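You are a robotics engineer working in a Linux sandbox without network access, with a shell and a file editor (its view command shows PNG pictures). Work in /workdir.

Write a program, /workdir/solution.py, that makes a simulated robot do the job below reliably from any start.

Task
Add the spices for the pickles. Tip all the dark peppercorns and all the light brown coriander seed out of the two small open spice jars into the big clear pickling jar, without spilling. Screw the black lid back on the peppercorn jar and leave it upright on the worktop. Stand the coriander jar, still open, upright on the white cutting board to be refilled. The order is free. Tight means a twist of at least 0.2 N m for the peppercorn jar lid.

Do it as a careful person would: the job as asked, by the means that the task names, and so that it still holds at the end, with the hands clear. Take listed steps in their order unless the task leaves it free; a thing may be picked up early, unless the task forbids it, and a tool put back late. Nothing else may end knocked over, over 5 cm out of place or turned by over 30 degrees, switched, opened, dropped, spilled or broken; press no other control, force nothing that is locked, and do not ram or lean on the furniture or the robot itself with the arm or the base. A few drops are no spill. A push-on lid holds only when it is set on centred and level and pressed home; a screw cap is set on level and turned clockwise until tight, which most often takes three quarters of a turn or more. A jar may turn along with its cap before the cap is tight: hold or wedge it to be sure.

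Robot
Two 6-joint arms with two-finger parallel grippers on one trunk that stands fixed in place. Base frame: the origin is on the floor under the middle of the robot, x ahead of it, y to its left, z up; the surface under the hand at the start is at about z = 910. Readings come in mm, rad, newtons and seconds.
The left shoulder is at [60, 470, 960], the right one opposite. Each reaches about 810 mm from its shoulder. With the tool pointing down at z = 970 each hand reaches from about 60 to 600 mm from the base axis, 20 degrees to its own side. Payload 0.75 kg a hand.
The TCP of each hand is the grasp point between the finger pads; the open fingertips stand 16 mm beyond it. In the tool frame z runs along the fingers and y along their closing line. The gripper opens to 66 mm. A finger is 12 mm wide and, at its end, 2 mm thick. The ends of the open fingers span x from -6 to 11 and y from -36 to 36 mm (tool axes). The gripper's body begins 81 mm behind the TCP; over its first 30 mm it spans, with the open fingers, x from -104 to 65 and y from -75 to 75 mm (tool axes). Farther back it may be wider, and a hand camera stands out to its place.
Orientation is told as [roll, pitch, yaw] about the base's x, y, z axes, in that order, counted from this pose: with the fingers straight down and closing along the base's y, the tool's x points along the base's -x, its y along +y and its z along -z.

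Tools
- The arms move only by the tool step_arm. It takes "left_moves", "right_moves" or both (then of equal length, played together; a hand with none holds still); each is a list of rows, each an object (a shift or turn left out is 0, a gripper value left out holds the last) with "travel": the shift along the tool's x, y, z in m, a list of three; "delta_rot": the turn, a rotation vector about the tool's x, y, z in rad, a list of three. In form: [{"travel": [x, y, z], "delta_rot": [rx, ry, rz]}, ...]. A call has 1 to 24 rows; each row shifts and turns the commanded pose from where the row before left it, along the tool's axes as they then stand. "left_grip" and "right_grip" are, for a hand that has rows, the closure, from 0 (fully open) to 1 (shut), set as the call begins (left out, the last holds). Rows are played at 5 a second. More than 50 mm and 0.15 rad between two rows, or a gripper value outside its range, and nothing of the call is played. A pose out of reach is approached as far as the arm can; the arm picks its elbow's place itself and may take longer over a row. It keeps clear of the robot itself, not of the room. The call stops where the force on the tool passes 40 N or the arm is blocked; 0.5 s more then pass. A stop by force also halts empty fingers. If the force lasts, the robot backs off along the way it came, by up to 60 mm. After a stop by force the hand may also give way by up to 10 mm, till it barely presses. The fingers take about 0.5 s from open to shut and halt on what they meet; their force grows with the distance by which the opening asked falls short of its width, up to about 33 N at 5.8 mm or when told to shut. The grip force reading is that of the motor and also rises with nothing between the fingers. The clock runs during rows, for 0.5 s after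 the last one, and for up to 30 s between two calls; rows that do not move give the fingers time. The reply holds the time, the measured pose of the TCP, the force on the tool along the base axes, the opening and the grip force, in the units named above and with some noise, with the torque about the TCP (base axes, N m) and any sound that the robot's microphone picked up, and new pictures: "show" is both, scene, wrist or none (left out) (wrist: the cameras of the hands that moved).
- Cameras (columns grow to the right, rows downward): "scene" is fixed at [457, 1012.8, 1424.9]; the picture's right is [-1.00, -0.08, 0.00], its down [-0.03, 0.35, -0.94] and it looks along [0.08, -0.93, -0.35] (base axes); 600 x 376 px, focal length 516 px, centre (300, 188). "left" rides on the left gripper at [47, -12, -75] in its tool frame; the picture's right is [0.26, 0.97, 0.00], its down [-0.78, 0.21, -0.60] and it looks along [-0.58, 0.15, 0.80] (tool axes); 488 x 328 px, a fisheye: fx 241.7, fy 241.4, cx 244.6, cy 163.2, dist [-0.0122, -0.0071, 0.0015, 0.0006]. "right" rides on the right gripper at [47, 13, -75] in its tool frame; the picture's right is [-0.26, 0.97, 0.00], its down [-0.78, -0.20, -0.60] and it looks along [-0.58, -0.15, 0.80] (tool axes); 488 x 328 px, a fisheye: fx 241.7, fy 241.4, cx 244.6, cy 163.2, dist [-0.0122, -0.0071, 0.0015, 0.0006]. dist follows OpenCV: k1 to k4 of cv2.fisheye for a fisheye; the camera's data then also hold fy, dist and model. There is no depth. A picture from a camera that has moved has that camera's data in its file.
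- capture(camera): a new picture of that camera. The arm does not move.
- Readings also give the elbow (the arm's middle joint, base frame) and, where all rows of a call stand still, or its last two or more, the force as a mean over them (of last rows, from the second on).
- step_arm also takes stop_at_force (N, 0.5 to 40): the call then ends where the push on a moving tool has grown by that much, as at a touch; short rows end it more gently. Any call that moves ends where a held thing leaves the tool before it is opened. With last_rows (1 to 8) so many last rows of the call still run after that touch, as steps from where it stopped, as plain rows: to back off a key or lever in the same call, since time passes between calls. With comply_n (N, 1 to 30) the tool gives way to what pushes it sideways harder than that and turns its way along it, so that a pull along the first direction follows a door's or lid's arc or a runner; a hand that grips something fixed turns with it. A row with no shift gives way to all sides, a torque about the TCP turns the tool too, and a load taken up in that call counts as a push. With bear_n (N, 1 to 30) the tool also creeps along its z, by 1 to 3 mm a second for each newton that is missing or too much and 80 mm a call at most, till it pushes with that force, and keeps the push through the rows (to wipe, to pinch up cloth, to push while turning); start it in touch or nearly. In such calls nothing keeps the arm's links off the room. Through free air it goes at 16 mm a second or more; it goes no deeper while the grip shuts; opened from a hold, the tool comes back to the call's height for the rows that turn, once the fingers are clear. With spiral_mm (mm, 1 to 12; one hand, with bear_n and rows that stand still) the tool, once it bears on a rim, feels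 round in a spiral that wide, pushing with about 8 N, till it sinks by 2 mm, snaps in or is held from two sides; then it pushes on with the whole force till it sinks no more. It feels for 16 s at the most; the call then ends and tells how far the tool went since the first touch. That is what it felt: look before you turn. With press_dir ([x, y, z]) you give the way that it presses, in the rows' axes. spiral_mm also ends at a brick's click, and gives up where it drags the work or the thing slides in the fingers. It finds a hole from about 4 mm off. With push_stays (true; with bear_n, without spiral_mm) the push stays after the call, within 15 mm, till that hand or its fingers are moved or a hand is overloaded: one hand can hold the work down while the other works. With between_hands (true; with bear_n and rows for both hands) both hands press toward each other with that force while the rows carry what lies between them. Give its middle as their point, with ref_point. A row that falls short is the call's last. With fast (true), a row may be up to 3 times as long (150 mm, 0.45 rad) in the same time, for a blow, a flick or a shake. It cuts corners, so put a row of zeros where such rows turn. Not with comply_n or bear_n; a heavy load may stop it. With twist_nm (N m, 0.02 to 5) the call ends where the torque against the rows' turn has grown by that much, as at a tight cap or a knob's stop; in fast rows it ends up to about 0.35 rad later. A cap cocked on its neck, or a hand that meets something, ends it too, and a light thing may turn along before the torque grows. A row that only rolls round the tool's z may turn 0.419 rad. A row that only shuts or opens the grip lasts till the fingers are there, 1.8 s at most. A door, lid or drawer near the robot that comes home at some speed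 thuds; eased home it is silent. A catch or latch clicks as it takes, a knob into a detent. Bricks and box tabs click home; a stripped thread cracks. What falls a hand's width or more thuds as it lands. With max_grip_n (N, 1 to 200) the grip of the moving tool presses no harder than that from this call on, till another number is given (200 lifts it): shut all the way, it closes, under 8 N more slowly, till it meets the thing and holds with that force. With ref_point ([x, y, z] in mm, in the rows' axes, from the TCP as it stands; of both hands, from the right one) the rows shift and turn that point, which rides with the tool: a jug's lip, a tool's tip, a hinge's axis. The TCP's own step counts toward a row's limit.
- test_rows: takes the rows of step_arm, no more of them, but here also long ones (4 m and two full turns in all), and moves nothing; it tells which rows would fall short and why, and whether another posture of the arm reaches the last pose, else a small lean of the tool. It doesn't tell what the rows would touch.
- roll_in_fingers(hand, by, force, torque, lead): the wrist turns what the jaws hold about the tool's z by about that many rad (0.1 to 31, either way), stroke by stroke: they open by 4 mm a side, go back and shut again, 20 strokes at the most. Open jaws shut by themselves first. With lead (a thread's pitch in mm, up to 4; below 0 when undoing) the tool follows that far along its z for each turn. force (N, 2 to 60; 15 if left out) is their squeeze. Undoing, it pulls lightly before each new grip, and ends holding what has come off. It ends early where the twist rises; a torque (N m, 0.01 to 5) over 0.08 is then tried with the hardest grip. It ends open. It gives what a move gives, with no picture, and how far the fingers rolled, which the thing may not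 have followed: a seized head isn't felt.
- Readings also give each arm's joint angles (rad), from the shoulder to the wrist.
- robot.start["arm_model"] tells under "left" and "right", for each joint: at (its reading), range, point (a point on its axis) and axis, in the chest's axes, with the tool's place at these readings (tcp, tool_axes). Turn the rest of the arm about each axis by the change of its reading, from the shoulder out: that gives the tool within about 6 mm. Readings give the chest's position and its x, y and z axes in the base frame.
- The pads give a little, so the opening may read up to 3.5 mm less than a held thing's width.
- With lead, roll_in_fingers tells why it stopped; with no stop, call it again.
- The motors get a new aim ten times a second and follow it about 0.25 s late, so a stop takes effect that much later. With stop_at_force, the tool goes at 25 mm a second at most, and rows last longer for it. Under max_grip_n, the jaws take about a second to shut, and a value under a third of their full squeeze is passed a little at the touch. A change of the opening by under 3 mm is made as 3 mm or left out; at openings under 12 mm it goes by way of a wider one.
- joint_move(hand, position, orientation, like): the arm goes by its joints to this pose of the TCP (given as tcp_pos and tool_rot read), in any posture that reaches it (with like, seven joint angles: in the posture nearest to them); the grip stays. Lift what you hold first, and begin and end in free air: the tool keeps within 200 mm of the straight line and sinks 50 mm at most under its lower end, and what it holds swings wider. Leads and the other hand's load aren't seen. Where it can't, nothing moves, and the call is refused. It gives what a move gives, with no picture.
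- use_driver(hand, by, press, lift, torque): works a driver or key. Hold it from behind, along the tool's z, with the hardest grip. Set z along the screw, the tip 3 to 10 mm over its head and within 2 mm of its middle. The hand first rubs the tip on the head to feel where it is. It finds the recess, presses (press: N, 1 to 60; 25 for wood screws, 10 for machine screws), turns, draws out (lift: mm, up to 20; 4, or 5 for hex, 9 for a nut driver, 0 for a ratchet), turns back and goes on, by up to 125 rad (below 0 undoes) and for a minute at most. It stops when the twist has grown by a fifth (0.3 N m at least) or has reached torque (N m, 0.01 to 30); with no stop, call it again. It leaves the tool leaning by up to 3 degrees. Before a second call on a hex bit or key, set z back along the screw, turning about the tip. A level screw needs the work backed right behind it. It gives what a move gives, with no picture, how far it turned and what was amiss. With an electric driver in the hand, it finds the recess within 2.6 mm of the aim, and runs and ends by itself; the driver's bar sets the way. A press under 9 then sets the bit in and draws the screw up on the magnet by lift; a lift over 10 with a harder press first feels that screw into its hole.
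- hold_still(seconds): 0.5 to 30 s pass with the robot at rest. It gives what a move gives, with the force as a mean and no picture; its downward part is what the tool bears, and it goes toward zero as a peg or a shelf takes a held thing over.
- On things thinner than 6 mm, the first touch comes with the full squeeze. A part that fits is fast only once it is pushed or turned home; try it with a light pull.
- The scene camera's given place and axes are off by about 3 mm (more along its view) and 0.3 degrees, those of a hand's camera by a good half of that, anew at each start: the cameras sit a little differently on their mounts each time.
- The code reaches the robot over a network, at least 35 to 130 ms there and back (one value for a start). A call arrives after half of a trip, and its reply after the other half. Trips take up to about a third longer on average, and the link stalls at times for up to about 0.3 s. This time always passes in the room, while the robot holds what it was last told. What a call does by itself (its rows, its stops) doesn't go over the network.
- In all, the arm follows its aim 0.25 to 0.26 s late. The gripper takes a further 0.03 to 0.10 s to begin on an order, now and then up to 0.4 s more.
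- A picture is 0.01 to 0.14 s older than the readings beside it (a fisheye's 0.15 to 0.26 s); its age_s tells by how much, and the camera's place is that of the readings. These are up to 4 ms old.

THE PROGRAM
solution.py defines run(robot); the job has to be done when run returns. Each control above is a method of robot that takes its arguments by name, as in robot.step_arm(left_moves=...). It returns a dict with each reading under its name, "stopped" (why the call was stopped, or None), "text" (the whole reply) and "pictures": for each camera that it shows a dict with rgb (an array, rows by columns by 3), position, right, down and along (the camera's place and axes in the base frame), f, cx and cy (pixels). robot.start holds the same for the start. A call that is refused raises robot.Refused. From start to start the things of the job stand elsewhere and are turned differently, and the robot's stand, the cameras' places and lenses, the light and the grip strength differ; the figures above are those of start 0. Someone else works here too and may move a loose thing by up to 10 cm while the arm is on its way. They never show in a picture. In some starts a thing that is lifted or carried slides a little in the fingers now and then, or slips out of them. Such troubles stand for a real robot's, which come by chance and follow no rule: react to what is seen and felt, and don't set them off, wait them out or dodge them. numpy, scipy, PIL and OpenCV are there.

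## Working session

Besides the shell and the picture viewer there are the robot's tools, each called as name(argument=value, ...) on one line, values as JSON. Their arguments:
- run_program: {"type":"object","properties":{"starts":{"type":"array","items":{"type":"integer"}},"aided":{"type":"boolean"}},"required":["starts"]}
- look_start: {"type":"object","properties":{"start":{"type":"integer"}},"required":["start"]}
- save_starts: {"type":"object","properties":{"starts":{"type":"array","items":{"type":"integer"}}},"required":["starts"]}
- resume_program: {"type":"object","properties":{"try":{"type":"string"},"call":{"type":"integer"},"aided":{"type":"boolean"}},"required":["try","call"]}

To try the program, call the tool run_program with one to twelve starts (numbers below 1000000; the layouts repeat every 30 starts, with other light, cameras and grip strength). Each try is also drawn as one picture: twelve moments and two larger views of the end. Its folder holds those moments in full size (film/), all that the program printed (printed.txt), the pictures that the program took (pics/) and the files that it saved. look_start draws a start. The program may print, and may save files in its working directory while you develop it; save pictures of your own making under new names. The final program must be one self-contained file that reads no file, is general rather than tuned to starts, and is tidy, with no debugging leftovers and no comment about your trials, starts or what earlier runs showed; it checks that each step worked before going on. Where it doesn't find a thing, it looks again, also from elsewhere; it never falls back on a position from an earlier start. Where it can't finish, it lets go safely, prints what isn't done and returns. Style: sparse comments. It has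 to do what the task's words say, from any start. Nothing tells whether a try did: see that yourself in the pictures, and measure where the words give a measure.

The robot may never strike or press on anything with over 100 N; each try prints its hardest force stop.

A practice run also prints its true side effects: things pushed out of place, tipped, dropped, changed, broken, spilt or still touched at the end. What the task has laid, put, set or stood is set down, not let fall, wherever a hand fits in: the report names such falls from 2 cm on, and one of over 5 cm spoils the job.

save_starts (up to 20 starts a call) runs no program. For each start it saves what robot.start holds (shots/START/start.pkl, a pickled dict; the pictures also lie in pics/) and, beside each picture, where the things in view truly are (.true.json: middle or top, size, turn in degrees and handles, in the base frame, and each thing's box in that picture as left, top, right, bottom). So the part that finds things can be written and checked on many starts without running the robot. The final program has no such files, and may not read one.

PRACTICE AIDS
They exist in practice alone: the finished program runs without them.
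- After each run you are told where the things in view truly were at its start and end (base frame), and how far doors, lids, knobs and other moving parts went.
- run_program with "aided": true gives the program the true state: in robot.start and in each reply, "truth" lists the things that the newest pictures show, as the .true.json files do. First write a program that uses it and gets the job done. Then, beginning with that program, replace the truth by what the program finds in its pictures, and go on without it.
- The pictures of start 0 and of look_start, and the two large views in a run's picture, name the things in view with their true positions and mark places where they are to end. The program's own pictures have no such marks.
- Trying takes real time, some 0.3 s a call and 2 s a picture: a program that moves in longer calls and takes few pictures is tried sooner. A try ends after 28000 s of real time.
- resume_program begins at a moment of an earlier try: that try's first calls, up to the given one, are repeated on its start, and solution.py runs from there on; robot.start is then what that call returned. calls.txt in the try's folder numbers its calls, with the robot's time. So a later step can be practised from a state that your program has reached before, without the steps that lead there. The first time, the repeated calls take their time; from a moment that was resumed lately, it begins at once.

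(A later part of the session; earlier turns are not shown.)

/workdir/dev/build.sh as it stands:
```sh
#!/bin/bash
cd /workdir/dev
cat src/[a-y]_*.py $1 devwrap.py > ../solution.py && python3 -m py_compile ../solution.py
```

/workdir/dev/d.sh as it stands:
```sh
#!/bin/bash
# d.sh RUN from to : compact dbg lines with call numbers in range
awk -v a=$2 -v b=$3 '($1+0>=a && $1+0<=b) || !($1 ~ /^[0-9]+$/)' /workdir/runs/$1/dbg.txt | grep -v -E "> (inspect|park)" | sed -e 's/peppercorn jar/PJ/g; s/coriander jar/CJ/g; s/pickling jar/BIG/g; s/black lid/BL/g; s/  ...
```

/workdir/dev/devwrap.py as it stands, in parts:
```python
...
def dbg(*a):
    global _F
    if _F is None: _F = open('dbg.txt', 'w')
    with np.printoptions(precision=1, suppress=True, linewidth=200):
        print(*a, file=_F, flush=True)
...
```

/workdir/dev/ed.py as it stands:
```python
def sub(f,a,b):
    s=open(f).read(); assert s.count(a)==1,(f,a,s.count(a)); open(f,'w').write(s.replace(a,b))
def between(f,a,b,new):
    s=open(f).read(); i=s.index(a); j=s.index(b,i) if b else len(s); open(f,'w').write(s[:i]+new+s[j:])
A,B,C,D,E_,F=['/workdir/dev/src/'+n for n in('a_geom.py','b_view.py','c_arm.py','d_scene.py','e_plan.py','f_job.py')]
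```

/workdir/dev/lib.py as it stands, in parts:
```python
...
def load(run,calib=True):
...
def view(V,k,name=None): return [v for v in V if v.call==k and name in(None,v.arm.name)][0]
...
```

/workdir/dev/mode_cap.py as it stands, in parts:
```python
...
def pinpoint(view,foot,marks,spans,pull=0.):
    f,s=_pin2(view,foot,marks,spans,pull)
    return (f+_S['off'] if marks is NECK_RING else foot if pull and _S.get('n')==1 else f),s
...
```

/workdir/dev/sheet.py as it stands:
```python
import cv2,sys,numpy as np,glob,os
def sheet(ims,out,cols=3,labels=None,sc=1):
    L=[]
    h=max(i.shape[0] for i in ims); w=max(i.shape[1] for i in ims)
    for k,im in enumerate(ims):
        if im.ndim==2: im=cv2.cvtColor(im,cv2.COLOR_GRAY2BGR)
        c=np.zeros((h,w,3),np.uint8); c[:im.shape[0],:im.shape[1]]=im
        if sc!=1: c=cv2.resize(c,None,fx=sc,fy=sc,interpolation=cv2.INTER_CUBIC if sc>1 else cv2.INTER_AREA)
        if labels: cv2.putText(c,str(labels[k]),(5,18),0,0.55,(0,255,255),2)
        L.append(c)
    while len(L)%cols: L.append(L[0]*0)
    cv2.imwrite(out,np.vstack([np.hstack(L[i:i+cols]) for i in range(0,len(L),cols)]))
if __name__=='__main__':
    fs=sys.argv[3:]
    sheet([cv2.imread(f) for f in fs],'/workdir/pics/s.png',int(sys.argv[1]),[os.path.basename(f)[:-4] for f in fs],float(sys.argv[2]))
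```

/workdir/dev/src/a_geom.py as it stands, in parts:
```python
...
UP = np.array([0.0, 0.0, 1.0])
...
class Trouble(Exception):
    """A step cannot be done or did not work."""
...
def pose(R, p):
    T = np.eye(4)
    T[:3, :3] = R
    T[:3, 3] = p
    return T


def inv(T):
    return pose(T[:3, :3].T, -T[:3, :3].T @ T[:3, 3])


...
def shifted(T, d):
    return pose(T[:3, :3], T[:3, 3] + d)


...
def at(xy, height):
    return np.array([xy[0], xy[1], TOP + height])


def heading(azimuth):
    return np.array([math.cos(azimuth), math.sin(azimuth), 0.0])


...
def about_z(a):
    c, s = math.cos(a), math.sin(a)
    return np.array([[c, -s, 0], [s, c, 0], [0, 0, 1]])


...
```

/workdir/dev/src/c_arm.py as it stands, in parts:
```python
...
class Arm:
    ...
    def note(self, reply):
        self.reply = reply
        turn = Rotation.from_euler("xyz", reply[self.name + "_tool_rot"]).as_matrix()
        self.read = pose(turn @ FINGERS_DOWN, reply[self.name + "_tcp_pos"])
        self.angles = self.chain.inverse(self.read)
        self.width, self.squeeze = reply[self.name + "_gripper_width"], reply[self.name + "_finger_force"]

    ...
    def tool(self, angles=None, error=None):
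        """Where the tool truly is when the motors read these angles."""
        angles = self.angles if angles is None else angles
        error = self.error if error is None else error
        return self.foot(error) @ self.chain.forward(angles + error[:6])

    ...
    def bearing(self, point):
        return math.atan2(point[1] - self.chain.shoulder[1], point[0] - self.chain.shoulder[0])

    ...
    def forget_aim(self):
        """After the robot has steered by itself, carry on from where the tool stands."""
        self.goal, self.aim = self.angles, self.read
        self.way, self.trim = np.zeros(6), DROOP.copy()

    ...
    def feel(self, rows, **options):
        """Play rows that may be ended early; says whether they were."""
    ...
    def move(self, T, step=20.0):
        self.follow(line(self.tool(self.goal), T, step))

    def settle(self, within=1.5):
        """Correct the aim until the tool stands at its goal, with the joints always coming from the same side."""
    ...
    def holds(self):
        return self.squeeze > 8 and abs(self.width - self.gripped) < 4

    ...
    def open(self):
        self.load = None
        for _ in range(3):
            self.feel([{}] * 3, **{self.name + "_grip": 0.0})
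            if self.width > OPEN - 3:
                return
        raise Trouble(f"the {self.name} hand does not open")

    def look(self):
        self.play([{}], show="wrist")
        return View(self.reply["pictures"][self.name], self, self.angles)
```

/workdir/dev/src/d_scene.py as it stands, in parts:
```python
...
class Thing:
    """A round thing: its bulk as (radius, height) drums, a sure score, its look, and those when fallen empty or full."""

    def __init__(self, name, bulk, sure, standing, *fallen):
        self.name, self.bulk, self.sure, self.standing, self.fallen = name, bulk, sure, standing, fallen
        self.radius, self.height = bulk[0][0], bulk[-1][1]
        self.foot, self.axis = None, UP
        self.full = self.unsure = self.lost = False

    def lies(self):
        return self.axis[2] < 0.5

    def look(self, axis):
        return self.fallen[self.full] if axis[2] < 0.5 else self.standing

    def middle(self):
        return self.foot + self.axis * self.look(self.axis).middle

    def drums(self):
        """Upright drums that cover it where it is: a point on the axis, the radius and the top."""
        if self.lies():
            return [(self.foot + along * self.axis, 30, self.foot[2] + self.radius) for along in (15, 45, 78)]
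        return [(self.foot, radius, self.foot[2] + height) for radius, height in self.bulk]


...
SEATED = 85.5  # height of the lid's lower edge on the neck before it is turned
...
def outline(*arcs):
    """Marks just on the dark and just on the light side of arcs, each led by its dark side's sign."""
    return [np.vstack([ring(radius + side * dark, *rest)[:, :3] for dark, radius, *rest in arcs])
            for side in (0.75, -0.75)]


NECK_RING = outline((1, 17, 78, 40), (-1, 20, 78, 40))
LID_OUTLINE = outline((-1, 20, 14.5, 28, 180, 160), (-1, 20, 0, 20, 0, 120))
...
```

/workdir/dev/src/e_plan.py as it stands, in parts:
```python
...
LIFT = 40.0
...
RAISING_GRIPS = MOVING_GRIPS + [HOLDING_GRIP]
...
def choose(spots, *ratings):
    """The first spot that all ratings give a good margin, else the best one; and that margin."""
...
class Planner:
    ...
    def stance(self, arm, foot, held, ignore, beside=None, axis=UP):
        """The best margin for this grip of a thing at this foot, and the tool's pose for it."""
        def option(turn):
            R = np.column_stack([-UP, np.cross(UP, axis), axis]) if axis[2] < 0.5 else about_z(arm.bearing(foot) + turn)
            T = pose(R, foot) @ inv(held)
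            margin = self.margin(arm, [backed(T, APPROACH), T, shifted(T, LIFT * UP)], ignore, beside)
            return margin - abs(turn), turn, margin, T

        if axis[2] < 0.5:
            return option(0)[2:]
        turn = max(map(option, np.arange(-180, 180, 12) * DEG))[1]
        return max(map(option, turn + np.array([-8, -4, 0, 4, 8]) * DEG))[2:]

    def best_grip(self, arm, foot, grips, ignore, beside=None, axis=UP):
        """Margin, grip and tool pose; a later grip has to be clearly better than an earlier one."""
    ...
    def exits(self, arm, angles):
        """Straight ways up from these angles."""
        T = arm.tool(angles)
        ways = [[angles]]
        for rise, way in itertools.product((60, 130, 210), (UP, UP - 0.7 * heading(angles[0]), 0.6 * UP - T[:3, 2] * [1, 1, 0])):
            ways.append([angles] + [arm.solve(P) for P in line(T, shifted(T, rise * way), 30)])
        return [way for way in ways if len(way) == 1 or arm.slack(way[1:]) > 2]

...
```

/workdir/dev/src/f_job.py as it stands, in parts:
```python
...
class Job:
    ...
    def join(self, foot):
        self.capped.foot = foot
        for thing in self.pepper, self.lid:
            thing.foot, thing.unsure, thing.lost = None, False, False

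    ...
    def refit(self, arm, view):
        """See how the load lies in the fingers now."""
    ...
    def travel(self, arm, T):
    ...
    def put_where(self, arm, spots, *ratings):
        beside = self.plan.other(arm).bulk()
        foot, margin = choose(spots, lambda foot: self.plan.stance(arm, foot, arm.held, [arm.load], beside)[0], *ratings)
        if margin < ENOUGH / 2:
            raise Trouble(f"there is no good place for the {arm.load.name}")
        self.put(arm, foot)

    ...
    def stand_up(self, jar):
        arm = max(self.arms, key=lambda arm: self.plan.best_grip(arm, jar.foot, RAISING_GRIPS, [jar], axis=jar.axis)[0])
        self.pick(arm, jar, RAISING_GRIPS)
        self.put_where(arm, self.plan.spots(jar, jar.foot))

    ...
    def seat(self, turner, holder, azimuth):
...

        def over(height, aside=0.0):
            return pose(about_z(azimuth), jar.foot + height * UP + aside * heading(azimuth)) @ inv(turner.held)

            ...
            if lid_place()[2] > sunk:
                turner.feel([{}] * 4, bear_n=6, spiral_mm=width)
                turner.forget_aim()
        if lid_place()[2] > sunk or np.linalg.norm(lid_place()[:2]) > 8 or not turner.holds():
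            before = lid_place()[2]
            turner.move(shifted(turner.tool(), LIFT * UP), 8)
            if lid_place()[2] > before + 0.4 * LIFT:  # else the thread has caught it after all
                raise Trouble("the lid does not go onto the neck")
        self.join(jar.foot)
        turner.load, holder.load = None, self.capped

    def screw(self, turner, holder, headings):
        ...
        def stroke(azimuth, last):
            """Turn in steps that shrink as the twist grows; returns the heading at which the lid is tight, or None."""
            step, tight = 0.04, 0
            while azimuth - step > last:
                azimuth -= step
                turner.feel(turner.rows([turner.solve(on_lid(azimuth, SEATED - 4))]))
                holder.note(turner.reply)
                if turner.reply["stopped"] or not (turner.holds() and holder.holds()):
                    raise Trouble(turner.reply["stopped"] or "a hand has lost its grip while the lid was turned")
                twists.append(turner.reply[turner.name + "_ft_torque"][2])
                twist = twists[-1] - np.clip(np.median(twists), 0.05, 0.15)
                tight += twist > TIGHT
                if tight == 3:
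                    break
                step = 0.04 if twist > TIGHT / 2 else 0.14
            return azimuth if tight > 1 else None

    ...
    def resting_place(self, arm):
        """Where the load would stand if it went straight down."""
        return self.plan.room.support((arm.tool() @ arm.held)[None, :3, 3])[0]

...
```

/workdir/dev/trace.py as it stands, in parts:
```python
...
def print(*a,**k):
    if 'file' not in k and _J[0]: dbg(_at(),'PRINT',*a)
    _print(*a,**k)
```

View /workdir/pics/s.png

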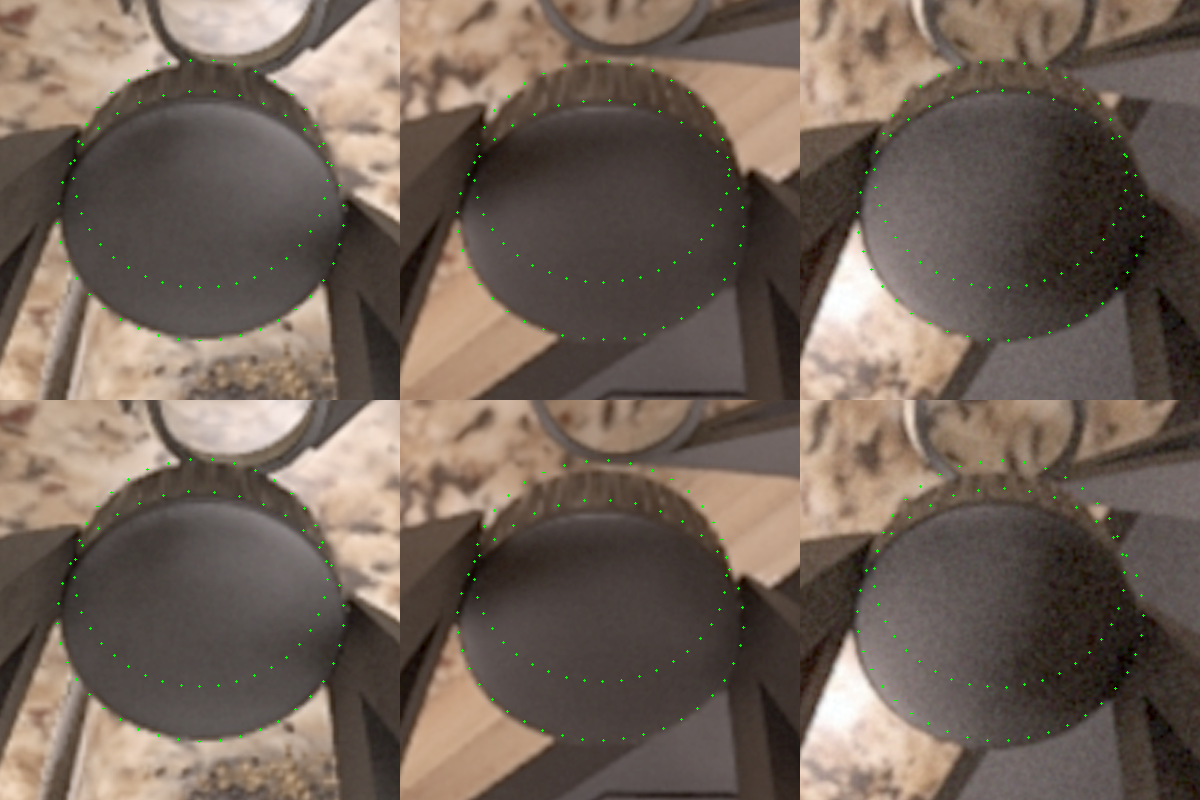

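```bash
cd /workdir/dev; export OMP_NUM_THREADS=1; sed -i 's/^for a,h,b,hb in(.*/for a,h,b,hb in((20,15,19,0),(20,15,19.2,0),(19.5,15,19.2,0),(19.8,15,19.3,0),(20.3,15,19,0),(20,15,19.3,0.5),(19.5,15,19.5,0),(19.5,15,19,0),(20,15,18.7,0)):/' t71.py; python3 t71.py
```

```text
(20, 15, 19, 0) [ 0.46 -0.29  0.15  0.56] [0.69 0.5  0.59 0.14]
(20, 15, 19.2, 0) [ 0.7  -0.29 -0.1   0.56] [0.69 0.5  0.59 0.1 ]
(19.5, 15, 19.2, 0) [ 0.79 -0.29  0.4   0.54] [0.93 0.5  0.77 0.14]
(19.8, 15, 19.3, 0) [ 0.69 -0.29 -0.1   0.56] [0.69 0.5  0.56 0.11]
(20.3, 15, 19, 0) [ 0.52 -0.29 -0.35  0.58] [0.61 0.5  0.76 0.12]
(20, 15, 19.3, 0.5) [ 0.7  -0.29 -0.1   0.57] [0.69 0.5  0.59 0.11]
(19.5, 15, 19.5, 0) [ 1.08 -0.29  0.15  0.56] [0.76 0.5  0.5  0.12]
(19.5, 15, 19, 0) [ 0.65 -0.29  0.62  0.52] [0.8  0.5  0.81 0.14]
(20, 15, 18.7, 0) [ 0.41 -0.29  0.33  0.54] [0.8  0.5  0.86 0.14]
```

```bash
cd /workdir/dev; export OMP_NUM_THREADS=1; cat > t72.py <<'EOF'
exec(open('lib.py').read())
import re
num=lambda s:np.array([float(x) for x in re.findall(r'-?\d+\.?\d*',s)])
run=sys.argv[1]; L,arms,V=load(run); D=open(f'/workdir/runs/{run}/dbg.txt').read().split('\n'); out=[]
N=outline((-1,20.3,15,28,180,160),(-1,19,0,20,0,120))
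for n,l in enumerate(D):
  if 'pin lid' in l and 'glance' in D[n+1]:
    k=int(l.split()[0]); v=view(V,k); t=[t for t in v.truth if t['name']=='peppercorn jar lid'][0]; e=num(l.split('err')[1])[:2]
    f0=at(np.array(t['centre'])[:2]+e,0)
    (a,sa),(b,sb)=[pinpoint(v,f0,m,(6,6,4)) for m in(LID_OUTLINE,N)]
    out.append('%.2f/%.2f z%.1f/%.1f'%(sa,sb,a[2]-910,b[2]-910))
print(run[2:],*out,sep='  ')
EOF
ls ../runs | grep -E "^02[56]_" | xargs -P2 -n1 python3 t72.py | cut -c1-150
```

```text
5_start12  0.74/0.70 z5.0/5.0  0.85/0.83 z1.0/1.8  0.73/0.67 z5.0/5.0  0.69/0.67 z5.0/5.0  0.76/0.74 z3.5/3.0
5_start14  0.82/0.81 z2.8/4.0  0.88/0.76 z5.0/5.0  0.87/0.86 z1.0/3.0  0.83/0.84 z1.0/2.0  0.91/0.91 z0.8/1.0
5_start15  0.72/0.73 z0.0/1.0  0.77/0.79 z1.0/1.0
5_start18  0.73/0.74 z2.2/4.0  0.88/0.81 z3.5/4.5  0.82/0.81 z1.2/3.2  0.46/0.46 z-2.0/5.0  0.52/0.53 z1.0/1.8
5_start20  0.74/0.74 z0.5/1.8  0.80/0.79 z0.5/1.0
5_start21  0.76/0.75 z0.2/1.8  0.82/0.81 z0.8/1.5
5_start22  0.84/0.83 z2.2/4.0  0.89/0.79 z5.0/5.0  0.88/0.86 z1.0/2.2  0.84/0.84 z0.2/2.0  0.92/0.91 z0.5/1.0
5_start23  0.72/0.71 z2.0/3.5  0.81/0.73 z5.0/5.0  0.80/0.79 z0.5/1.8  0.71/0.72 z0.2/1.2  0.91/0.91 z0.0/0.5
5_start24  0.71/0.71 z0.0/1.5  0.74/0.76 z0.5/1.2
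5_start26
5_start29  0.77/0.76 z0.8/2.0  0.81/0.81 z0.0/0.8
5_start5  0.64/0.64 z0.2/1.8  0.79/0.78 z0.5/1.2
6_start14  0.81/0.80 z2.2/4.0  0.86/0.75 z5.0/5.0  0.87/0.86 z1.5/3.2  0.82/0.82 z0.2/2.0  0.91/0.90 z0.8/1.2
6_start18  0.74/0.74 z2.8/3.8  0.87/0.81 z4.2/5.0  0.80/0.80 z2.0/3.5  0.49/0.48 z4.0/5.0  0.59/0.58 z2.2/2.2
6_start26  0.77/0.76 z2.8/4.2  0.87/0.80 z5.0/5.0  0.77/0.77 z1.8/2.5  0.69/0.68 z-0.8/1.0  0.69/0.70 z0.2/0.2
6_start60  0.79/0.78 z1.8/3.5  0.84/0.75 z5.0/5.0  0.80/0.79 z2.0/3.5  0.75/0.75 z0.5/1.8  0.81/0.81 z1.2/1.8
6_start62  0.69/0.70 z0.5/1.8  0.78/0.78 z0.8/1.2
6_start67  0.73/0.74 z-0.5/0.8  0.83/0.84 z0.5/1.0
6_start63  0.79/0.76 z5.0/5.0  0.86/0.84 z1.8/2.2  0.67/0.63 z5.0/5.0  0.57/0.56 z1.0/2.0  0.65/0.64 z1.5/2.0
6_start68  0.72/0.71 z-1.2/0.2  0.80/0.79 z0.2/0.5
6_start71  0.75/0.75 z0.2/1.5  0.78/0.78 z0.8/1.2
6_start73  0.81/0.81 z0.8/1.8  0.84/0.86 z1.0/1.5
6_start77  0.73/0.73 z1.0/3.0  0.83/0.82 z1.2/1.2
6_start85  0.79/0.78 z3.0/4.5  0.80/0.72 z5.0/5.0  0.84/0.82 z1.5/3.0  0.67/0.67 z0.2/2.0  0.75/0.75 z1.2/1.5
```

```bash
cd /workdir/dev; cp -r src src_v4; cat > e1.py <<'EOF'
from ed import *
between(F,'        def over(height, aside=0.0):','        self.join(jar.foot)\n        turner.load, holder.load',
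'''        def over(height, aside=1.5):  # seen from one side, the lid seems that much farther off than it is
            return pose(about_z(azimuth), jar.foot + height * UP + aside * heading(azimuth)) @ inv(turner.held)

        def lid_place():
            holder.note(turner.reply)
            return (turner.tool() @ turner.held)[:3, 3] - jar.foot - (self.resting_place(holder) - stood)

        self.travel(turner, over(140, 22))
        turner.settle(2)
        view = turner.look()
        self.refit(turner, view)
        holder.note(turner.reply)
        stood = self.resting_place(holder)
        jar.foot, sharpness = pinpoint(view, stood, NECK_RING, (12, 12, 0))
        if sharpness < 0.2:
            raise Trouble("the jar's neck is not seen under the lid")
        turner.move(over(125))
        turner.move(over(104), 8)
        turner.settle(0.7)
        turner.move(over(SEATED - 1), 2)
        sunk = max(SEATED + 4, lid_place()[2] - 5)
        for width, doubtful in (3, SEATED + 2), (5, sunk):
            if lid_place()[2] > doubtful:
                turner.feel([{}] * 4, bear_n=6, spiral_mm=width)
                turner.forget_aim()
        if lid_place()[2] > sunk or np.linalg.norm(lid_place()[:2]) > 8 or not turner.holds():
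            before = lid_place()[2]
            turner.move(shifted(turner.tool(), LIFT * UP), 8)
            if lid_place()[2] > before + 0.4 * LIFT:  # else the thread has caught it after all
                raise Trouble("the lid does not go onto the neck")
''')
sub(E_,'''        for rise, way in itertools.product((60, 130, 210), (UP, UP - 0.7 * heading(angles[0]), 0.6 * UP - T[:3, 2] * [1, 1, 0])):
''','''        slopes = UP, UP - 0.7 * heading(angles[0]), 0.6 * UP - T[:3, 2] * [1, 1, 0]
        for rise, way in itertools.product((60, 130, 210), slopes):
''')
sub(E_,'''        def option(turn):
            R = np.column_stack([-UP, np.cross(UP, axis), axis]) if axis[2] < 0.5 else about_z(arm.bearing(foot) + turn)
''','''        lying = axis[2] < 0.5

        def option(turn):
            R = np.column_stack([-UP, np.cross(UP, axis), axis]) if lying else about_z(arm.bearing(foot) + turn)
''')
sub(E_,'''        if axis[2] < 0.5:
            return option(0)[2:]''','''        if lying:
            return option(0)[2:]''')
sub(F,'''        foot, margin = choose(spots, lambda foot: self.plan.stance(arm, foot, arm.held, [arm.load], beside)[0], *ratings)
''','''        foot, margin = choose(spots, lambda foot: self.plan.stance(arm, foot, arm.held, [arm.load], beside)[0],
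                              *ratings)
''')
sub(F,'''        arm = max(self.arms, key=lambda arm: self.plan.best_grip(arm, jar.foot, RAISING_GRIPS, [jar], axis=jar.axis)[0])
''','''        arm = max(self.arms,
                  key=lambda arm: self.plan.best_grip(arm, jar.foot, RAISING_GRIPS, [jar], axis=jar.axis)[0])
''')
sub(D,'''    """A round thing: its bulk as (radius, height) drums, a sure score, its look, and those when fallen empty or full."""''',
'''    """A round thing: its bulk as (radius, height) drums, a sure score, its looks standing and fallen (empty, full)."""''')
sub(F,'''            """Turn in steps that shrink as the twist grows; returns the heading at which the lid is tight, or None."""''',
'''            """Turn in steps that shrink as the twist grows; the heading at which the lid is tight, or None."""''')
EOF
python3 e1.py; cat src/[a-y]_*.py | awk 'length>120{print NR": "length}'; cat src/[a-y]_*.py > /tmp/f.py; python3 -m pyflakes /tmp/f.py 2>&1 | head; python3 - <<'EOF'
import re,collections
s=open('/tmp/f.py').read()
names=set(re.findall(r'def (\w+)',s))|set(re.findall(r'^([A-Z_]+)\b',s,re.M))|set(re.findall(r'self\.(\w+)',s))
print([n for n in names if len(re.findall(r'\b'+n+r'\b',s))<2])
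EOF
./build.sh trace.py
```

```text
python3.13: No module named pyflakes
[]
```

run_program(starts=[121,124,126,129,130,136,139,147,148,132,143,125], aided=true)

```text
start 121: the program ran to its end; ended at 495 s after 275 calls; force stops 0; side effects: none; picture: runs/028_start121/film.png
truly, at the start (base frame, mm): peppercorn jar middle [438.0, 269.0, 956.0], turned 65.0 degrees; pickling jar middle [408.0, 15.0, 1005.0], turned -177.0 degrees; coriander jar middle [374.0, -153.0, 956.0], turned 25.0 degrees; cutting board top [649.0, -360.0, 920.0], turned -90.0 degrees; pickling cucumber middle [560.0, -337.0, 934.0], turned -132.0 degrees; kitchen scale tare button middle [574.0, 565.0, 929.0], slid to -0.0 (shut 0.0, open 2.0); pickling cucumber middle [536.0, -239.0, 935.0], turned -112.0 degrees; jar lid middle [600.0, 340.0, 916.0], turned -90.0 degrees; top drawer middle [459.0, 428.0, 784.0], slid to 0.0 (shut 0.0, open 475.0); pickling cucumber middle [567.0, -255.0, 934.0], turned -113.0 degrees; peppercorn jar lid middle [330.0, 120.0, 917.0], turned -90.0 degrees; cutting board middle [649.0, -379.0, 915.0], turned -89.0 degrees; pickling cucumber middle [661.0, -361.0, 935.0], turned -174.0 degrees
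truly, at the end (base frame, mm): peppercorn jar middle [254.0, 102.0, 956.0], turned 35.0 degrees; pickling jar middle [408.0, 15.0, 1005.0], turned -177.0 degrees; coriander jar middle [605.0, -465.0, 966.0], turned 9.0 degrees; cutting board top [649.0, -360.0, 920.0], turned -90.0 degrees; pickling cucumber middle [560.0, -337.0, 934.0], turned -132.0 degrees; pickling cucumber middle [536.0, -239.0, 935.0], turned -112.0 degrees; peppercorn jar lid middle [254.0, 102.0, 999.0], turned -17.0 degrees; pickling cucumber middle [567.0, -255.0, 934.0], turned -113.0 degrees; jar lid middle [600.0, 340.0, 916.0], turned -90.0 degrees; top drawer middle [459.0, 428.0, 784.0], slid to 0.0 (shut 0.0, open 475.0); cutting board middle [649.0, -379.0, 915.0], turned -89.0 degrees; pickling cucumber middle [661.0, -361.0, 935.0], turned -174.0 degrees; pickling cucumber middle [659.0, -313.0, 936.0], turned 173.0 degrees
truly, parts that move: kitchen scale tare button slides from 0 (shut) to 2 (open) mm: -0 at the start, -0 to -0 on the way, -0 at the end; top drawer slides from 0 (shut) to 475 (open) mm: 0 at the start, 0 to 0 on the way, 0 at the end; browning dial turns from 0 (shut) to 250 (open) degrees: 0 at the start, 0 to 0 on the way, 0 at the end; cancel button slides from 0 (shut) to 2 (open) mm: -0 at the start, -0 to -0 on the way, -0 at the end; second drawer slides from 0 (shut) to 475 (open) mm: 0 at the start, 0 to 0 on the way, 0 at the end
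All done.

start 124: the program ran to its end; ended at 547 s after 293 calls; force stops 0; side effects: none; picture: runs/028_start124/film.png
truly, at the start (base frame, mm): peppercorn jar middle [490.0, 182.0, 956.0], turned 95.0 degrees; pickling jar middle [516.0, 13.0, 1005.0], turned -91.0 degrees; coriander jar middle [437.0, -204.0, 956.0], turned -53.0 degrees; cutting board top [749.0, -310.0, 920.0], turned -90.0 degrees; peppercorn jar lid middle [430.0, 170.0, 917.0], turned -90.0 degrees
truly, at the end (base frame, mm): peppercorn jar middle [357.0, 97.0, 956.0], turned 59.0 degrees; pickling jar middle [516.0, 13.0, 1005.0], turned -91.0 degrees; coriander jar middle [700.0, -412.0, 966.0], turned -76.0 degrees; cutting board top [749.0, -310.0, 920.0], turned -90.0 degrees; peppercorn jar lid middle [357.0, 97.0, 999.0], turned 28.0 degrees
truly, parts that move: browning dial turns from 0 (shut) to 250 (open) degrees: 0 at the start, 0 to 0 on the way, 0 at the end; kitchen scale tare button slides from 0 (shut) to 2 (open) mm: -0 at the start, -0 to -0 on the way, -0 at the end; top drawer slides from 0 (shut) to 475 (open) mm: 0 at the start, 0 to 0 on the way, 0 at the end; second drawer slides from 0 (shut) to 475 (open) mm: 0 at the start, 0 to 0 on the way, 0 at the end
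Trouble: the coriander jar has slipped out of the fingers
All done.

start 126: the program ran to its end; ended at 534 s after 296 calls; force stops 0; side effects: none; picture: runs/028_start126/film.png
truly, at the start (base frame, mm): peppercorn jar middle [445.0, 140.0, 956.0], turned -60.0 degrees; pickling jar middle [550.0, -64.0, 1005.0], turned -169.0 degrees; coriander jar middle [540.0, -268.0, 956.0], turned -39.0 degrees; cutting board top [749.0, -460.0, 920.0], turned -90.0 degrees; coriander jar lid middle [405.0, -180.0, 917.0], turned -90.0 degrees; pickling cucumber middle [636.0, -339.0, 935.0], turned -112.0 degrees; pickling cucumber middle [660.0, -437.0, 934.0], turned -132.0 degrees; pickling cucumber middle [667.0, -355.0, 934.0], turned -113.0 degrees
truly, at the end (base frame, mm): peppercorn jar middle [357.0, 120.0, 956.0], turned -16.0 degrees; pickling jar middle [550.0, -64.0, 1005.0], turned -169.0 degrees; coriander jar middle [711.0, -569.0, 966.0], turned -38.0 degrees; cutting board top [749.0, -460.0, 920.0], turned -90.0 degrees; peppercorn jar lid middle [357.0, 120.0, 999.0], turned 0.0 degrees; coriander jar lid middle [405.0, -180.0, 917.0], turned -90.0 degrees; pickling cucumber middle [636.0, -339.0, 935.0], turned -112.0 degrees; pickling cucumber middle [660.0, -437.0, 934.0], turned -132.0 degrees; pickling cucumber middle [667.0, -355.0, 934.0], turned -113.0 degrees
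truly, parts that move: kitchen scale tare button slides from 0 (shut) to 2 (open) mm: -0 at the start, -0 to -0 on the way, -0 at the end; browning dial turns from 0 (shut) to 250 (open) degrees: 0 at the start, 0 to 0 on the way, 0 at the end; top drawer slides from 0 (shut) to 475 (open) mm: 0 at the start, 0 to 0 on the way, 0 at the end; second drawer slides from 0 (shut) to 475 (open) mm: 0 at the start, 0 to 0 on the way, 0 at the end
All done.

start 129: the program ran to its end; ended at 548 s after 295 calls; force stops 0; side effects: none; picture: runs/028_start129/film.png
truly, at the start (base frame, mm): peppercorn jar middle [430.0, 229.0, 956.0], turned 98.0 degrees; pickling jar middle [409.0, 40.0, 1005.0], turned -1.0 degrees; coriander jar middle [427.0, -159.0, 956.0], turned -3.0 degrees; peppercorn jar lid middle [330.0, 170.0, 917.0], turned -90.0 degrees; kitchen scale tare button middle [574.0, 615.0, 929.0], slid to -0.0 (shut 0.0, open 2.0); pickling cucumber middle [560.0, -287.0, 934.0], turned -132.0 degrees; jar lid middle [600.0, 390.0, 916.0], turned -90.0 degrees; pickling cucumber middle [536.0, -189.0, 935.0], turned -112.0 degrees; pickling cucumber middle [567.0, -205.0, 934.0], turned -113.0 degrees; cutting board middle [649.0, -329.0, 915.0], turned -89.0 degrees
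truly, at the end (base frame, mm): peppercorn jar middle [244.0, 136.0, 956.0], turned 71.0 degrees; pickling jar middle [409.0, 40.0, 1005.0], turned -1.0 degrees; coriander jar middle [584.0, -420.0, 966.0], turned -13.0 degrees; peppercorn jar lid middle [244.0, 136.0, 999.0], turned -4.0 degrees; pickling cucumber middle [560.0, -287.0, 934.0], turned -132.0 degrees; jar lid middle [600.0, 390.0, 916.0], turned -90.0 degrees; top drawer middle [459.0, 478.0, 784.0], slid to 0.0 (shut 0.0, open 475.0); pickling cucumber middle [536.0, -189.0, 935.0], turned -112.0 degrees; pickling cucumber middle [567.0, -205.0, 934.0], turned -113.0 degrees; cutting board middle [649.0, -329.0, 915.0], turned -90.0 degrees
truly, parts that move: kitchen scale tare button slides from 0 (shut) to 2 (open) mm: -0 at the start, -0 to -0 on the way, -0 at the end; top drawer slides from 0 (shut) to 475 (open) mm: 0 at the start, 0 to 0 on the way, 0 at the end; browning dial turns from 0 (shut) to 250 (open) degrees: 0 at the start, 0 to 0 on the way, 0 at the end; second drawer slides from 0 (shut) to 475 (open) mm: 0 at the start, 0 to 0 on the way, 0 at the end
All done.

start 130: the program ran to its end; ended at 617 s after 315 calls; force stops 0; side effects: none; picture: runs/028_start130/film.png
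truly, at the start (base frame, mm): peppercorn jar middle [547.0, 301.0, 956.0], turned -65.0 degrees; pickling jar middle [558.0, 56.0, 1005.0], turned -86.0 degrees; coriander jar middle [452.0, -210.0, 956.0], turned 138.0 degrees; cutting board top [749.0, -360.0, 920.0], turned -90.0 degrees; peppercorn jar lid middle [430.0, 120.0, 917.0], turned -90.0 degrees; pickling cucumber middle [660.0, -337.0, 934.0], turned -132.0 degrees
truly, at the end (base frame, mm): peppercorn jar middle [354.0, 62.0, 956.0], turned -148.0 degrees; pickling jar middle [558.0, 56.0, 1005.0], turned -85.0 degrees; coriander jar middle [706.0, -464.0, 966.0], turned 129.0 degrees; cutting board top [749.0, -360.0, 920.0], turned -90.0 degrees; pickling cucumber middle [660.0, -337.0, 934.0], turned -132.0 degrees; peppercorn jar lid middle [354.0, 62.0, 999.0], turned -103.0 degrees
truly, parts that move: browning dial turns from 0 (shut) to 250 (open) degrees: 0 at the start, 0 to 0 on the way, 0 at the end; cancel button slides from 0 (shut) to 2 (open) mm: -0 at the start, -0 to -0 on the way, -0 at the end; kitchen scale tare button slides from 0 (shut) to 2 (open) mm: -0 at the start, -0 to -0 on the way, -0 at the end; top drawer slides from 0 (shut) to 475 (open) mm: 0 at the start, 0 to 0 on the way, 0 at the end; second drawer slides from 0 (shut) to 475 (open) mm: 0 at the start, 0 to 0 on the way, 0 at the end
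All done.

start 136: the program ran to its end; ended at 551 s after 280 calls; force stops 0; side effects: none; picture: runs/028_start136/film.png
truly, at the start (base frame, mm): peppercorn jar middle [426.0, 324.0, 956.0], turned 52.0 degrees; pickling jar middle [463.0, 87.0, 1005.0], turned 96.0 degrees; coriander jar middle [391.0, -109.0, 956.0], turned -179.0 degrees; peppercorn jar lid middle [380.0, 220.0, 917.0], turned -90.0 degrees; jar lid middle [650.0, 440.0, 916.0], turned -90.0 degrees; top drawer middle [509.0, 528.0, 784.0], slid to 0.0 (shut 0.0, open 475.0); pickling cucumber middle [610.0, -237.0, 934.0], turned -132.0 degrees
truly, at the end (base frame, mm): peppercorn jar middle [320.0, 165.0, 956.0], turned 16.0 degrees; pickling jar middle [463.0, 87.0, 1005.0], turned 96.0 degrees; coriander jar middle [632.0, -371.0, 966.0], turned 143.0 degrees; peppercorn jar lid middle [320.0, 165.0, 999.0], turned 26.0 degrees; jar lid middle [650.0, 440.0, 916.0], turned -90.0 degrees; pickling cucumber middle [610.0, -237.0, 934.0], turned -132.0 degrees
truly, parts that move: top drawer slides from 0 (shut) to 475 (open) mm: 0 at the start, 0 to 0 on the way, 0 at the end; kitchen scale tare button slides from 0 (shut) to 2 (open) mm: -0 at the start, -0 to -0 on the way, -0 at the end; second drawer slides from 0 (shut) to 475 (open) mm: 0 at the start, 0 to 0 on the way, 0 at the end
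Trouble: the peppercorn jar has slipped out of the fingers
All done.

start 139: the program ran to its end; ended at 518 s after 273 calls; force stops 0; side effects: none; picture: runs/028_start139/film.png
truly, at the start (base frame, mm): peppercorn jar middle [432.0, 358.0, 956.0], turned -71.0 degrees; pickling jar middle [466.0, 102.0, 1005.0], turned -163.0 degrees; coriander jar middle [372.0, -87.0, 956.0], turned 1.0 degrees; peppercorn jar lid middle [380.0, 220.0, 917.0], turned -90.0 degrees; jar lid middle [650.0, 440.0, 916.0], turned -90.0 degrees; top drawer middle [509.0, 528.0, 784.0], slid to 0.0 (shut 0.0, open 475.0); pickling cucumber middle [610.0, -237.0, 934.0], turned -132.0 degrees
truly, at the end (base frame, mm): peppercorn jar middle [314.0, 154.0, 956.0], turned -170.0 degrees; pickling jar middle [466.0, 102.0, 1005.0], turned -163.0 degrees; coriander jar middle [644.0, -365.0, 966.0], turned -35.0 degrees; peppercorn jar lid middle [314.0, 154.0, 999.0], turned -2.0 degrees; jar lid middle [650.0, 440.0, 916.0], turned -90.0 degrees; top drawer middle [509.0, 528.0, 784.0], slid to 0.0 (shut 0.0, open 475.0); pickling cucumber middle [610.0, -237.0, 934.0], turned -132.0 degrees
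truly, parts that move: top drawer slides from 0 (shut) to 475 (open) mm: 0 at the start, 0 to 0 on the way, 0 at the end; kitchen scale tare button slides from 0 (shut) to 2 (open) mm: -0 at the start, -0 to -0 on the way, -0 at the end; second drawer slides from 0 (shut) to 475 (open) mm: 0 at the start, 0 to 0 on the way, 0 at the end
All done.

start 147: the program ran to its end; ended at 680 s after 360 calls; force stops 0; side effects: none; picture: runs/028_start147/film.png
truly, at the start (base frame, mm): peppercorn jar middle [482.0, 268.0, 956.0], turned -119.0 degrees; pickling jar middle [509.0, -50.0, 1005.0], turned 98.0 degrees; coriander jar middle [559.0, -202.0, 956.0], turned -98.0 degrees; cutting board top [749.0, -360.0, 920.0], turned -90.0 degrees; peppercorn jar lid middle [430.0, 120.0, 917.0], turned -90.0 degrees; pickling cucumber middle [660.0, -337.0, 934.0], turned -132.0 degrees
truly, at the end (base frame, mm): peppercorn jar middle [364.0, 83.0, 956.0], turned -146.0 degrees; pickling jar middle [509.0, -50.0, 1005.0], turned 98.0 degrees; coriander jar middle [688.0, -470.0, 966.0], turned -83.0 degrees; cutting board top [749.0, -360.0, 920.0], turned -90.0 degrees; peppercorn jar lid middle [364.0, 83.0, 999.0], turned -59.0 degrees; pickling cucumber middle [660.0, -337.0, 934.0], turned -132.0 degrees
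truly, parts that move: kitchen scale tare button slides from 0 (shut) to 2 (open) mm: -0 at the start, -0 to -0 on the way, -0 at the end; top drawer slides from 0 (shut) to 475 (open) mm: 0 at the start, 0 to 0 on the way, 0 at the end; second drawer slides from 0 (shut) to 475 (open) mm: 0 at the start, 0 to 0 on the way, 0 at the end
Trouble: the hand has no room to turn the lid
Trouble: stopped in row 8 (left hand): the held thing left the tool; the commanded pose is now the measured one
All done.

start 148: the program ran to its end; ended at 548 s after 280 calls; force stops 0; side effects: none; picture: runs/028_start148/film.png
truly, at the start (base frame, mm): peppercorn jar middle [414.0, 299.0, 956.0], turned -157.0 degrees; pickling jar middle [502.0, 119.0, 1005.0], turned -176.0 degrees; coriander jar middle [488.0, -35.0, 956.0], turned 64.0 degrees; cutting board top [699.0, -260.0, 920.0], turned -90.0 degrees; peppercorn jar lid middle [380.0, 220.0, 917.0], turned -90.0 degrees; jar lid middle [650.0, 440.0, 916.0], turned -90.0 degrees; top drawer middle [509.0, 528.0, 784.0], slid to 0.0 (shut 0.0, open 475.0); pickling cucumber middle [610.0, -237.0, 934.0], turned -132.0 degrees
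truly, at the end (base frame, mm): peppercorn jar middle [317.0, 99.0, 956.0], turned 178.0 degrees; pickling jar middle [502.0, 119.0, 1005.0], turned -176.0 degrees; coriander jar middle [643.0, -365.0, 966.0], turned -26.0 degrees; cutting board top [699.0, -260.0, 920.0], turned -90.0 degrees; peppercorn jar lid middle [317.0, 99.0, 999.0], turned 5.0 degrees; jar lid middle [650.0, 440.0, 916.0], turned -90.0 degrees; pickling cucumber middle [610.0, -237.0, 934.0], turned -132.0 degrees
truly, parts that move: top drawer slides from 0 (shut) to 475 (open) mm: 0 at the start, 0 to 0 on the way, 0 at the end; kitchen scale tare button slides from 0 (shut) to 2 (open) mm: -0 at the start, -0 to -0 on the way, -0 at the end; second drawer slides from 0 (shut) to 475 (open) mm: 0 at the start, 0 to 0 on the way, 0 at the end
All done.

start 132: the program ran to its end; ended at 498 s after 272 calls; force stops 0; side effects: none; picture: runs/028_start132/film.png
truly, at the start (base frame, mm): peppercorn jar middle [402.0, 313.0, 956.0], turned -46.0 degrees; pickling jar middle [489.0, 76.0, 1005.0], turned -14.0 degrees; coriander jar middle [437.0, -161.0, 956.0], turned -45.0 degrees; cutting board top [699.0, -310.0, 920.0], turned -90.0 degrees; peppercorn jar lid middle [380.0, 170.0, 917.0], turned -90.0 degrees; pickling cucumber middle [610.0, -287.0, 934.0], turned -132.0 degrees; top drawer middle [509.0, 478.0, 784.0], slid to 0.0 (shut 0.0, open 475.0); jar lid middle [650.0, 390.0, 916.0], turned -90.0 degrees
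truly, at the end (base frame, mm): peppercorn jar middle [312.0, 55.0, 956.0], turned -44.0 degrees; pickling jar middle [489.0, 76.0, 1005.0], turned -14.0 degrees; coriander jar middle [632.0, -420.0, 966.0], turned -72.0 degrees; cutting board top [699.0, -310.0, 920.0], turned -90.0 degrees; pickling cucumber middle [610.0, -287.0, 934.0], turned -132.0 degrees; top drawer middle [509.0, 478.0, 784.0], slid to 0.0 (shut 0.0, open 475.0); jar lid middle [650.0, 390.0, 916.0], turned -90.0 degrees; peppercorn jar lid middle [312.0, 55.0, 999.0], turned -113.0 degrees
truly, parts that move: top drawer slides from 0 (shut) to 475 (open) mm: 0 at the start, 0 to 0 on the way, 0 at the end; kitchen scale tare button slides from 0 (shut) to 2 (open) mm: -0 at the start, -0 to -0 on the way, -0 at the end; wall cupboard light button slides from 0 (shut) to 2 (open) mm: -0 at the start, -0 to -0 on the way, -0 at the end; second drawer slides from 0 (shut) to 475 (open) mm: 0 at the start, 0 to 0 on the way, 0 at the end
All done.

start 143: the program ran to its end; ended at 708 s after 332 calls; force stops 0; side effects: none; picture: runs/028_start143/film.png
truly, at the start (base frame, mm): peppercorn jar middle [377.0, 297.0, 956.0], turned 136.0 degrees; pickling jar middle [500.0, 172.0, 1005.0], turned 78.0 degrees; coriander jar middle [517.0, 58.0, 956.0], turned -84.0 degrees; cutting board top [699.0, -260.0, 920.0], turned -90.0 degrees; peppercorn jar lid middle [380.0, 220.0, 917.0], turned -90.0 degrees; jar lid middle [650.0, 440.0, 916.0], turned -90.0 degrees; top drawer middle [509.0, 528.0, 784.0], slid to 0.0 (shut 0.0, open 475.0); pickling cucumber middle [610.0, -237.0, 934.0], turned -132.0 degrees
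truly, at the end (base frame, mm): peppercorn jar middle [319.0, 147.0, 956.0], turned 94.0 degrees; pickling jar middle [500.0, 172.0, 1005.0], turned 78.0 degrees; coriander jar middle [519.0, 63.0, 956.0], turned -86.0 degrees; cutting board top [699.0, -260.0, 920.0], turned -90.0 degrees; peppercorn jar lid middle [319.0, 147.0, 999.0], turned -45.0 degrees; jar lid middle [650.0, 440.0, 916.0], turned -90.0 degrees; pickling cucumber middle [610.0, -237.0, 934.0], turned -132.0 degrees
truly, parts that move: top drawer slides from 0 (shut) to 475 (open) mm: 0 at the start, 0 to 0 on the way, 0 at the end; kitchen scale tare button slides from 0 (shut) to 2 (open) mm: -0 at the start, -0 to -0 on the way, -0 at the end; second drawer slides from 0 (shut) to 475 (open) mm: 0 at the start, 0 to 0 on the way, 0 at the end
Trouble: the right hand has no room at the coriander jar
Trouble: the coriander jar has slipped out of the fingers
Trouble: the right hand has no room at the coriander jar
Trouble: the right hand has no room at the coriander jar
Trouble: the right hand has no room at the coriander jar
Trouble: the right hand has no room at the coriander jar
Trouble: the right hand has no room at the coriander jar
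Trouble: the right hand has no room at the coriander jar
Trouble: the right hand has no room at the coriander jar
Trouble: the right hand has no room at the coriander jar
Not done: tip the coriander in; stand the coriander jar on the board.

start 125: the program ran to its end; ended at 459 s after 243 calls; force stops 0; side effects: none; picture: runs/028_start125/film.png
truly, at the start (base frame, mm): peppercorn jar middle [500.0, 226.0, 956.0], turned 37.0 degrees; pickling jar middle [519.0, 62.0, 1005.0], turned 91.0 degrees; coriander jar middle [487.0, -173.0, 956.0], turned 34.0 degrees; cutting board top [749.0, -260.0, 920.0], turned -90.0 degrees; peppercorn jar lid middle [430.0, 220.0, 917.0], turned -90.0 degrees
truly, at the end (base frame, mm): peppercorn jar middle [366.0, 140.0, 956.0], turned 18.0 degrees; pickling jar middle [519.0, 62.0, 1005.0], turned 91.0 degrees; coriander jar middle [692.0, -360.0, 966.0], turned 10.0 degrees; cutting board top [749.0, -260.0, 920.0], turned -90.0 degrees; peppercorn jar lid middle [366.0, 140.0, 999.0], turned 39.0 degrees
truly, parts that move: top drawer slides from 0 (shut) to 475 (open) mm: 0 at the start, 0 to 0 on the way, 0 at the end; second drawer slides from 0 (shut) to 475 (open) mm: 0 at the start, 0 to 0 on the way, 0 at the end
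All done.
```

```bash
cd /workdir/dev; ./d.sh 028_start143 0 120 170 | grep -v settled | head -70
```

```text
0 0s > survey
39 87s search BIG 18 140 0.22 [508.7 164.] err [8.7 -8.] 
39 87s search BL 18 140 0.38 [388.7 214.1] err [8.7 -5.9] 
39 87s search green lid 18 140 0.33 [360.4 14.5] err [5.4 -5.5] 
39 87s search CJ 18 140 0.19 [522.5 49.7] err [5.5 -8.3] 
39 87s search PJ 18 140 0.22 [387.3 291.6] err [10.3 -5.4] 
39 87s > empty CJ
39 87s > take right CJ 
41 122s search CJ 1 12 0.36 [524. 53.2] err [7. -4.8] 
41 122s PRINT Trouble: the right hand has no room at the CJ
43 125s > release left
43 125s > release right
44 130s > empty CJ
44 130s > take right CJ 
46 136s search CJ 1 12 0.35 [522.7 51.] err [5.7 -7.] 
49 141s glance CJ [0. 0. 0.] err [5.7 -7.]
56 149s glance CJ [0. 0. 0.] err [5.7 -7.]
59 154s PRINT Trouble: the CJ has slipped out of the fingers
61 156s > release left
61 156s > release right
68 172s search CJ 2 112 0.43 [521.6 56.2] err [2.6 -6.8] 
68 172s > empty CJ
68 172s > take right CJ 
71 183s search CJ 1 12 0.35 [525.5 55.7] err [6.5 -7.3] 
71 183s PRINT Trouble: the right hand has no room at the CJ
73 186s > release left
73 186s > release right
74 191s > empty CJ
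74 191s > take right CJ 
76 197s search CJ 1 12 0.36 [525.7 57.5] err [6.7 -5.5] 
76 197s PRINT Trouble: the right hand has no room at the CJ
78 199s > release left
78 199s > release right
79 204s > empty CJ
79 204s > take right CJ 
81 210s search CJ 1 12 0.36 [526.1 58.3] err [7.1 -4.7] 
81 210s PRINT Trouble: the right hand has no room at the CJ
83 213s > release left
83 213s > release right
84 218s > survey
```

```bash
cd /workdir/dev; ./d.sh 028_start147 100 290 170 | grep -v settled | head -70
```

```text
101 230s > pour left right
103 235s search BIG 1 6 0.30 [513.5 -45.4] err [4.5 4.6] 
103 235s search BIG 1 110 0.30 [513.5 -45.4] err [4.5 4.6] 
111 252s refit PJ 0.22 foot [0.7 0. 3.4] -4.0 err [0.2 4.7 -1.] tilt 61/60 w 45.6
112 252s search BIG 1 6 0.22 [514.4 -44.1] err [5.4 5.9] 
112 252s search BIG 1 110 0.22 [514.4 -44.1] err [5.4 5.9] 
124 274s refit PJ 0.20 foot [-0. 0. 0.8] -1.5 err [2. 5.3 3.2] tilt 150/155 w 45.6
128 281s seeds 0.00
129 286s > cap
129 286s > put left [360. 88.]
132 295s refit PJ 0.21 foot [7.3 0. -7.1] 9.5 err [-2.9 4.7 -0.3] tilt 9/2 w 45.6
138 303s glance PJ [-0.5 -0.9 0.] err [-8.5 9.1]
138 303s > take right PJ 
142 316s search PJ 1 12 0.32 [369.2 76.8] err [1.2 -1.2] 
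146 325s glance PJ REFUSED
149 332s search PJ 1 12 0.07 [372.8 74.4] err [-28.2 76.4] 
151 336s search PJ 1 12 0.23 [353. 66.5] err [-48. 68.5] 
153 340s search PJ 1 12 0.06 [360.5 72.1] err [-40.5 74.1] 
153 340s search PJ 3 112 0.30 [404.2 2.9] err [3.2 4.9] 
160 354s glance PJ [-0.6 -1.9 0.] err [2.6 3.]
165 360s glance PJ [-0.3 -0.9 0.] err [2.9 4.]
167 362s PRINT Trouble: the hand has no room to turn the lid
169 364s > release left
169 364s > release right
180 392s search PJ 3 112 0.29 [405.1 1.9] err [3.1 2.9] 
180 392s > cap
180 392s > take left PJ 
182 397s search PJ 1 12 0.26 [403.6 3.8] err [1.6 4.8] 
187 406s glance PJ [-0.3 -0.9 0.] err [1.2 3.8]
190 410s glance PJ [-0.5 -1.9 0.] err [1. 2.8]
192 413s > put left [360. 88.]
193 415s FEEL left stopped in row 8 (left hand): the held thing left the tool; the commanded pose is now the [] F [-1.2, 2.2, -1.7] Mz 0.12 0.01 tcp [381.2 57.2 1013.6] r
193 415s PRINT Trouble: stopped in row 8 (left hand): the held thing left the tool; the commanded pose is now the measured one
195 417s > release right
195 417s > release left
205 443s search PJ 3 112 0.26 [400.5 29.4] err [1.5 2.4] 
205 443s > cap
205 443s > take left PJ 
207 447s search PJ 1 12 0.26 [404.4 28.3] err [5.4 1.3] 
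212 456s glance PJ [-0.5 -0.9 0.] err [4.9 0.5]
219 464s glance PJ [0. 0. 0.] err [5.4 1.3]
221 467s > put left [360. 88.]
223 470s refit PJ 0.24 foot [7.5 0. -9.] 0.0 err [-4. 7. -3.6] tilt 0/0 w 44.9
230 479s glance PJ [0.6 0.8 0.] err [-4.4 7.8]
230 479s > take right PJ 
234 492s search PJ 1 12 0.32 [364.1 77.8] err [-0.9 -3.2] 
240 503s glance PJ [-1.1 4.9 0.] err [-2. 1.7]
246 510s glance PJ REFUSED
250 519s search PJ 1 12 0.33 [364.6 77.9] err [-0.4 -3.1] 
254 528s glance PJ [-1.1 4.9 0.] err [-1.5 1.8]
257 531s glance PJ [-0.7 7. 0.] err [-1.1 3.9]
260 534s > take left BL 
262 538s search BL 1 12 0.59 [434.4 120.1] err [4.4 0.1] 
266 547s pin lid 0.75 [0. -0.2 0.5] err [2.2 1.6] z 917 t 0
266 547s glance BL [-2.2 1.5 0.5] err [2.2 1.6]
270 551s pin lid 0.84 [-0.2 -0. 0.8] err [1.9 1.7] z 917 t 0
270 551s glance BL [-2.5 1.6 0.8] err [1.9 1.7]
272 554s > seat left right 1.8896945983250688
277 568s pin lid 0.50 [-0.3 1. -1.] err [1.3 2.5] z 1057 t 0
277 568s refit BL 0.16 foot [-1. 0. 1.] 0.0 err [1.4 2.5 -0.4] tilt 0/0 w 38.6
277 568s pin ring 0.51 [2. -0.9 0.] err [1.6 2.1] z 957 t 1
285 589s FEEL left 3 stopped in row 4 (left hand): it sank and bears again, or is held from two sides; the comm [] F [-4.5, 6.5, -4.2] Mz -0.01 0.31 tcp [366.1 84.5 1010.
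285 589s > screw left right 
```

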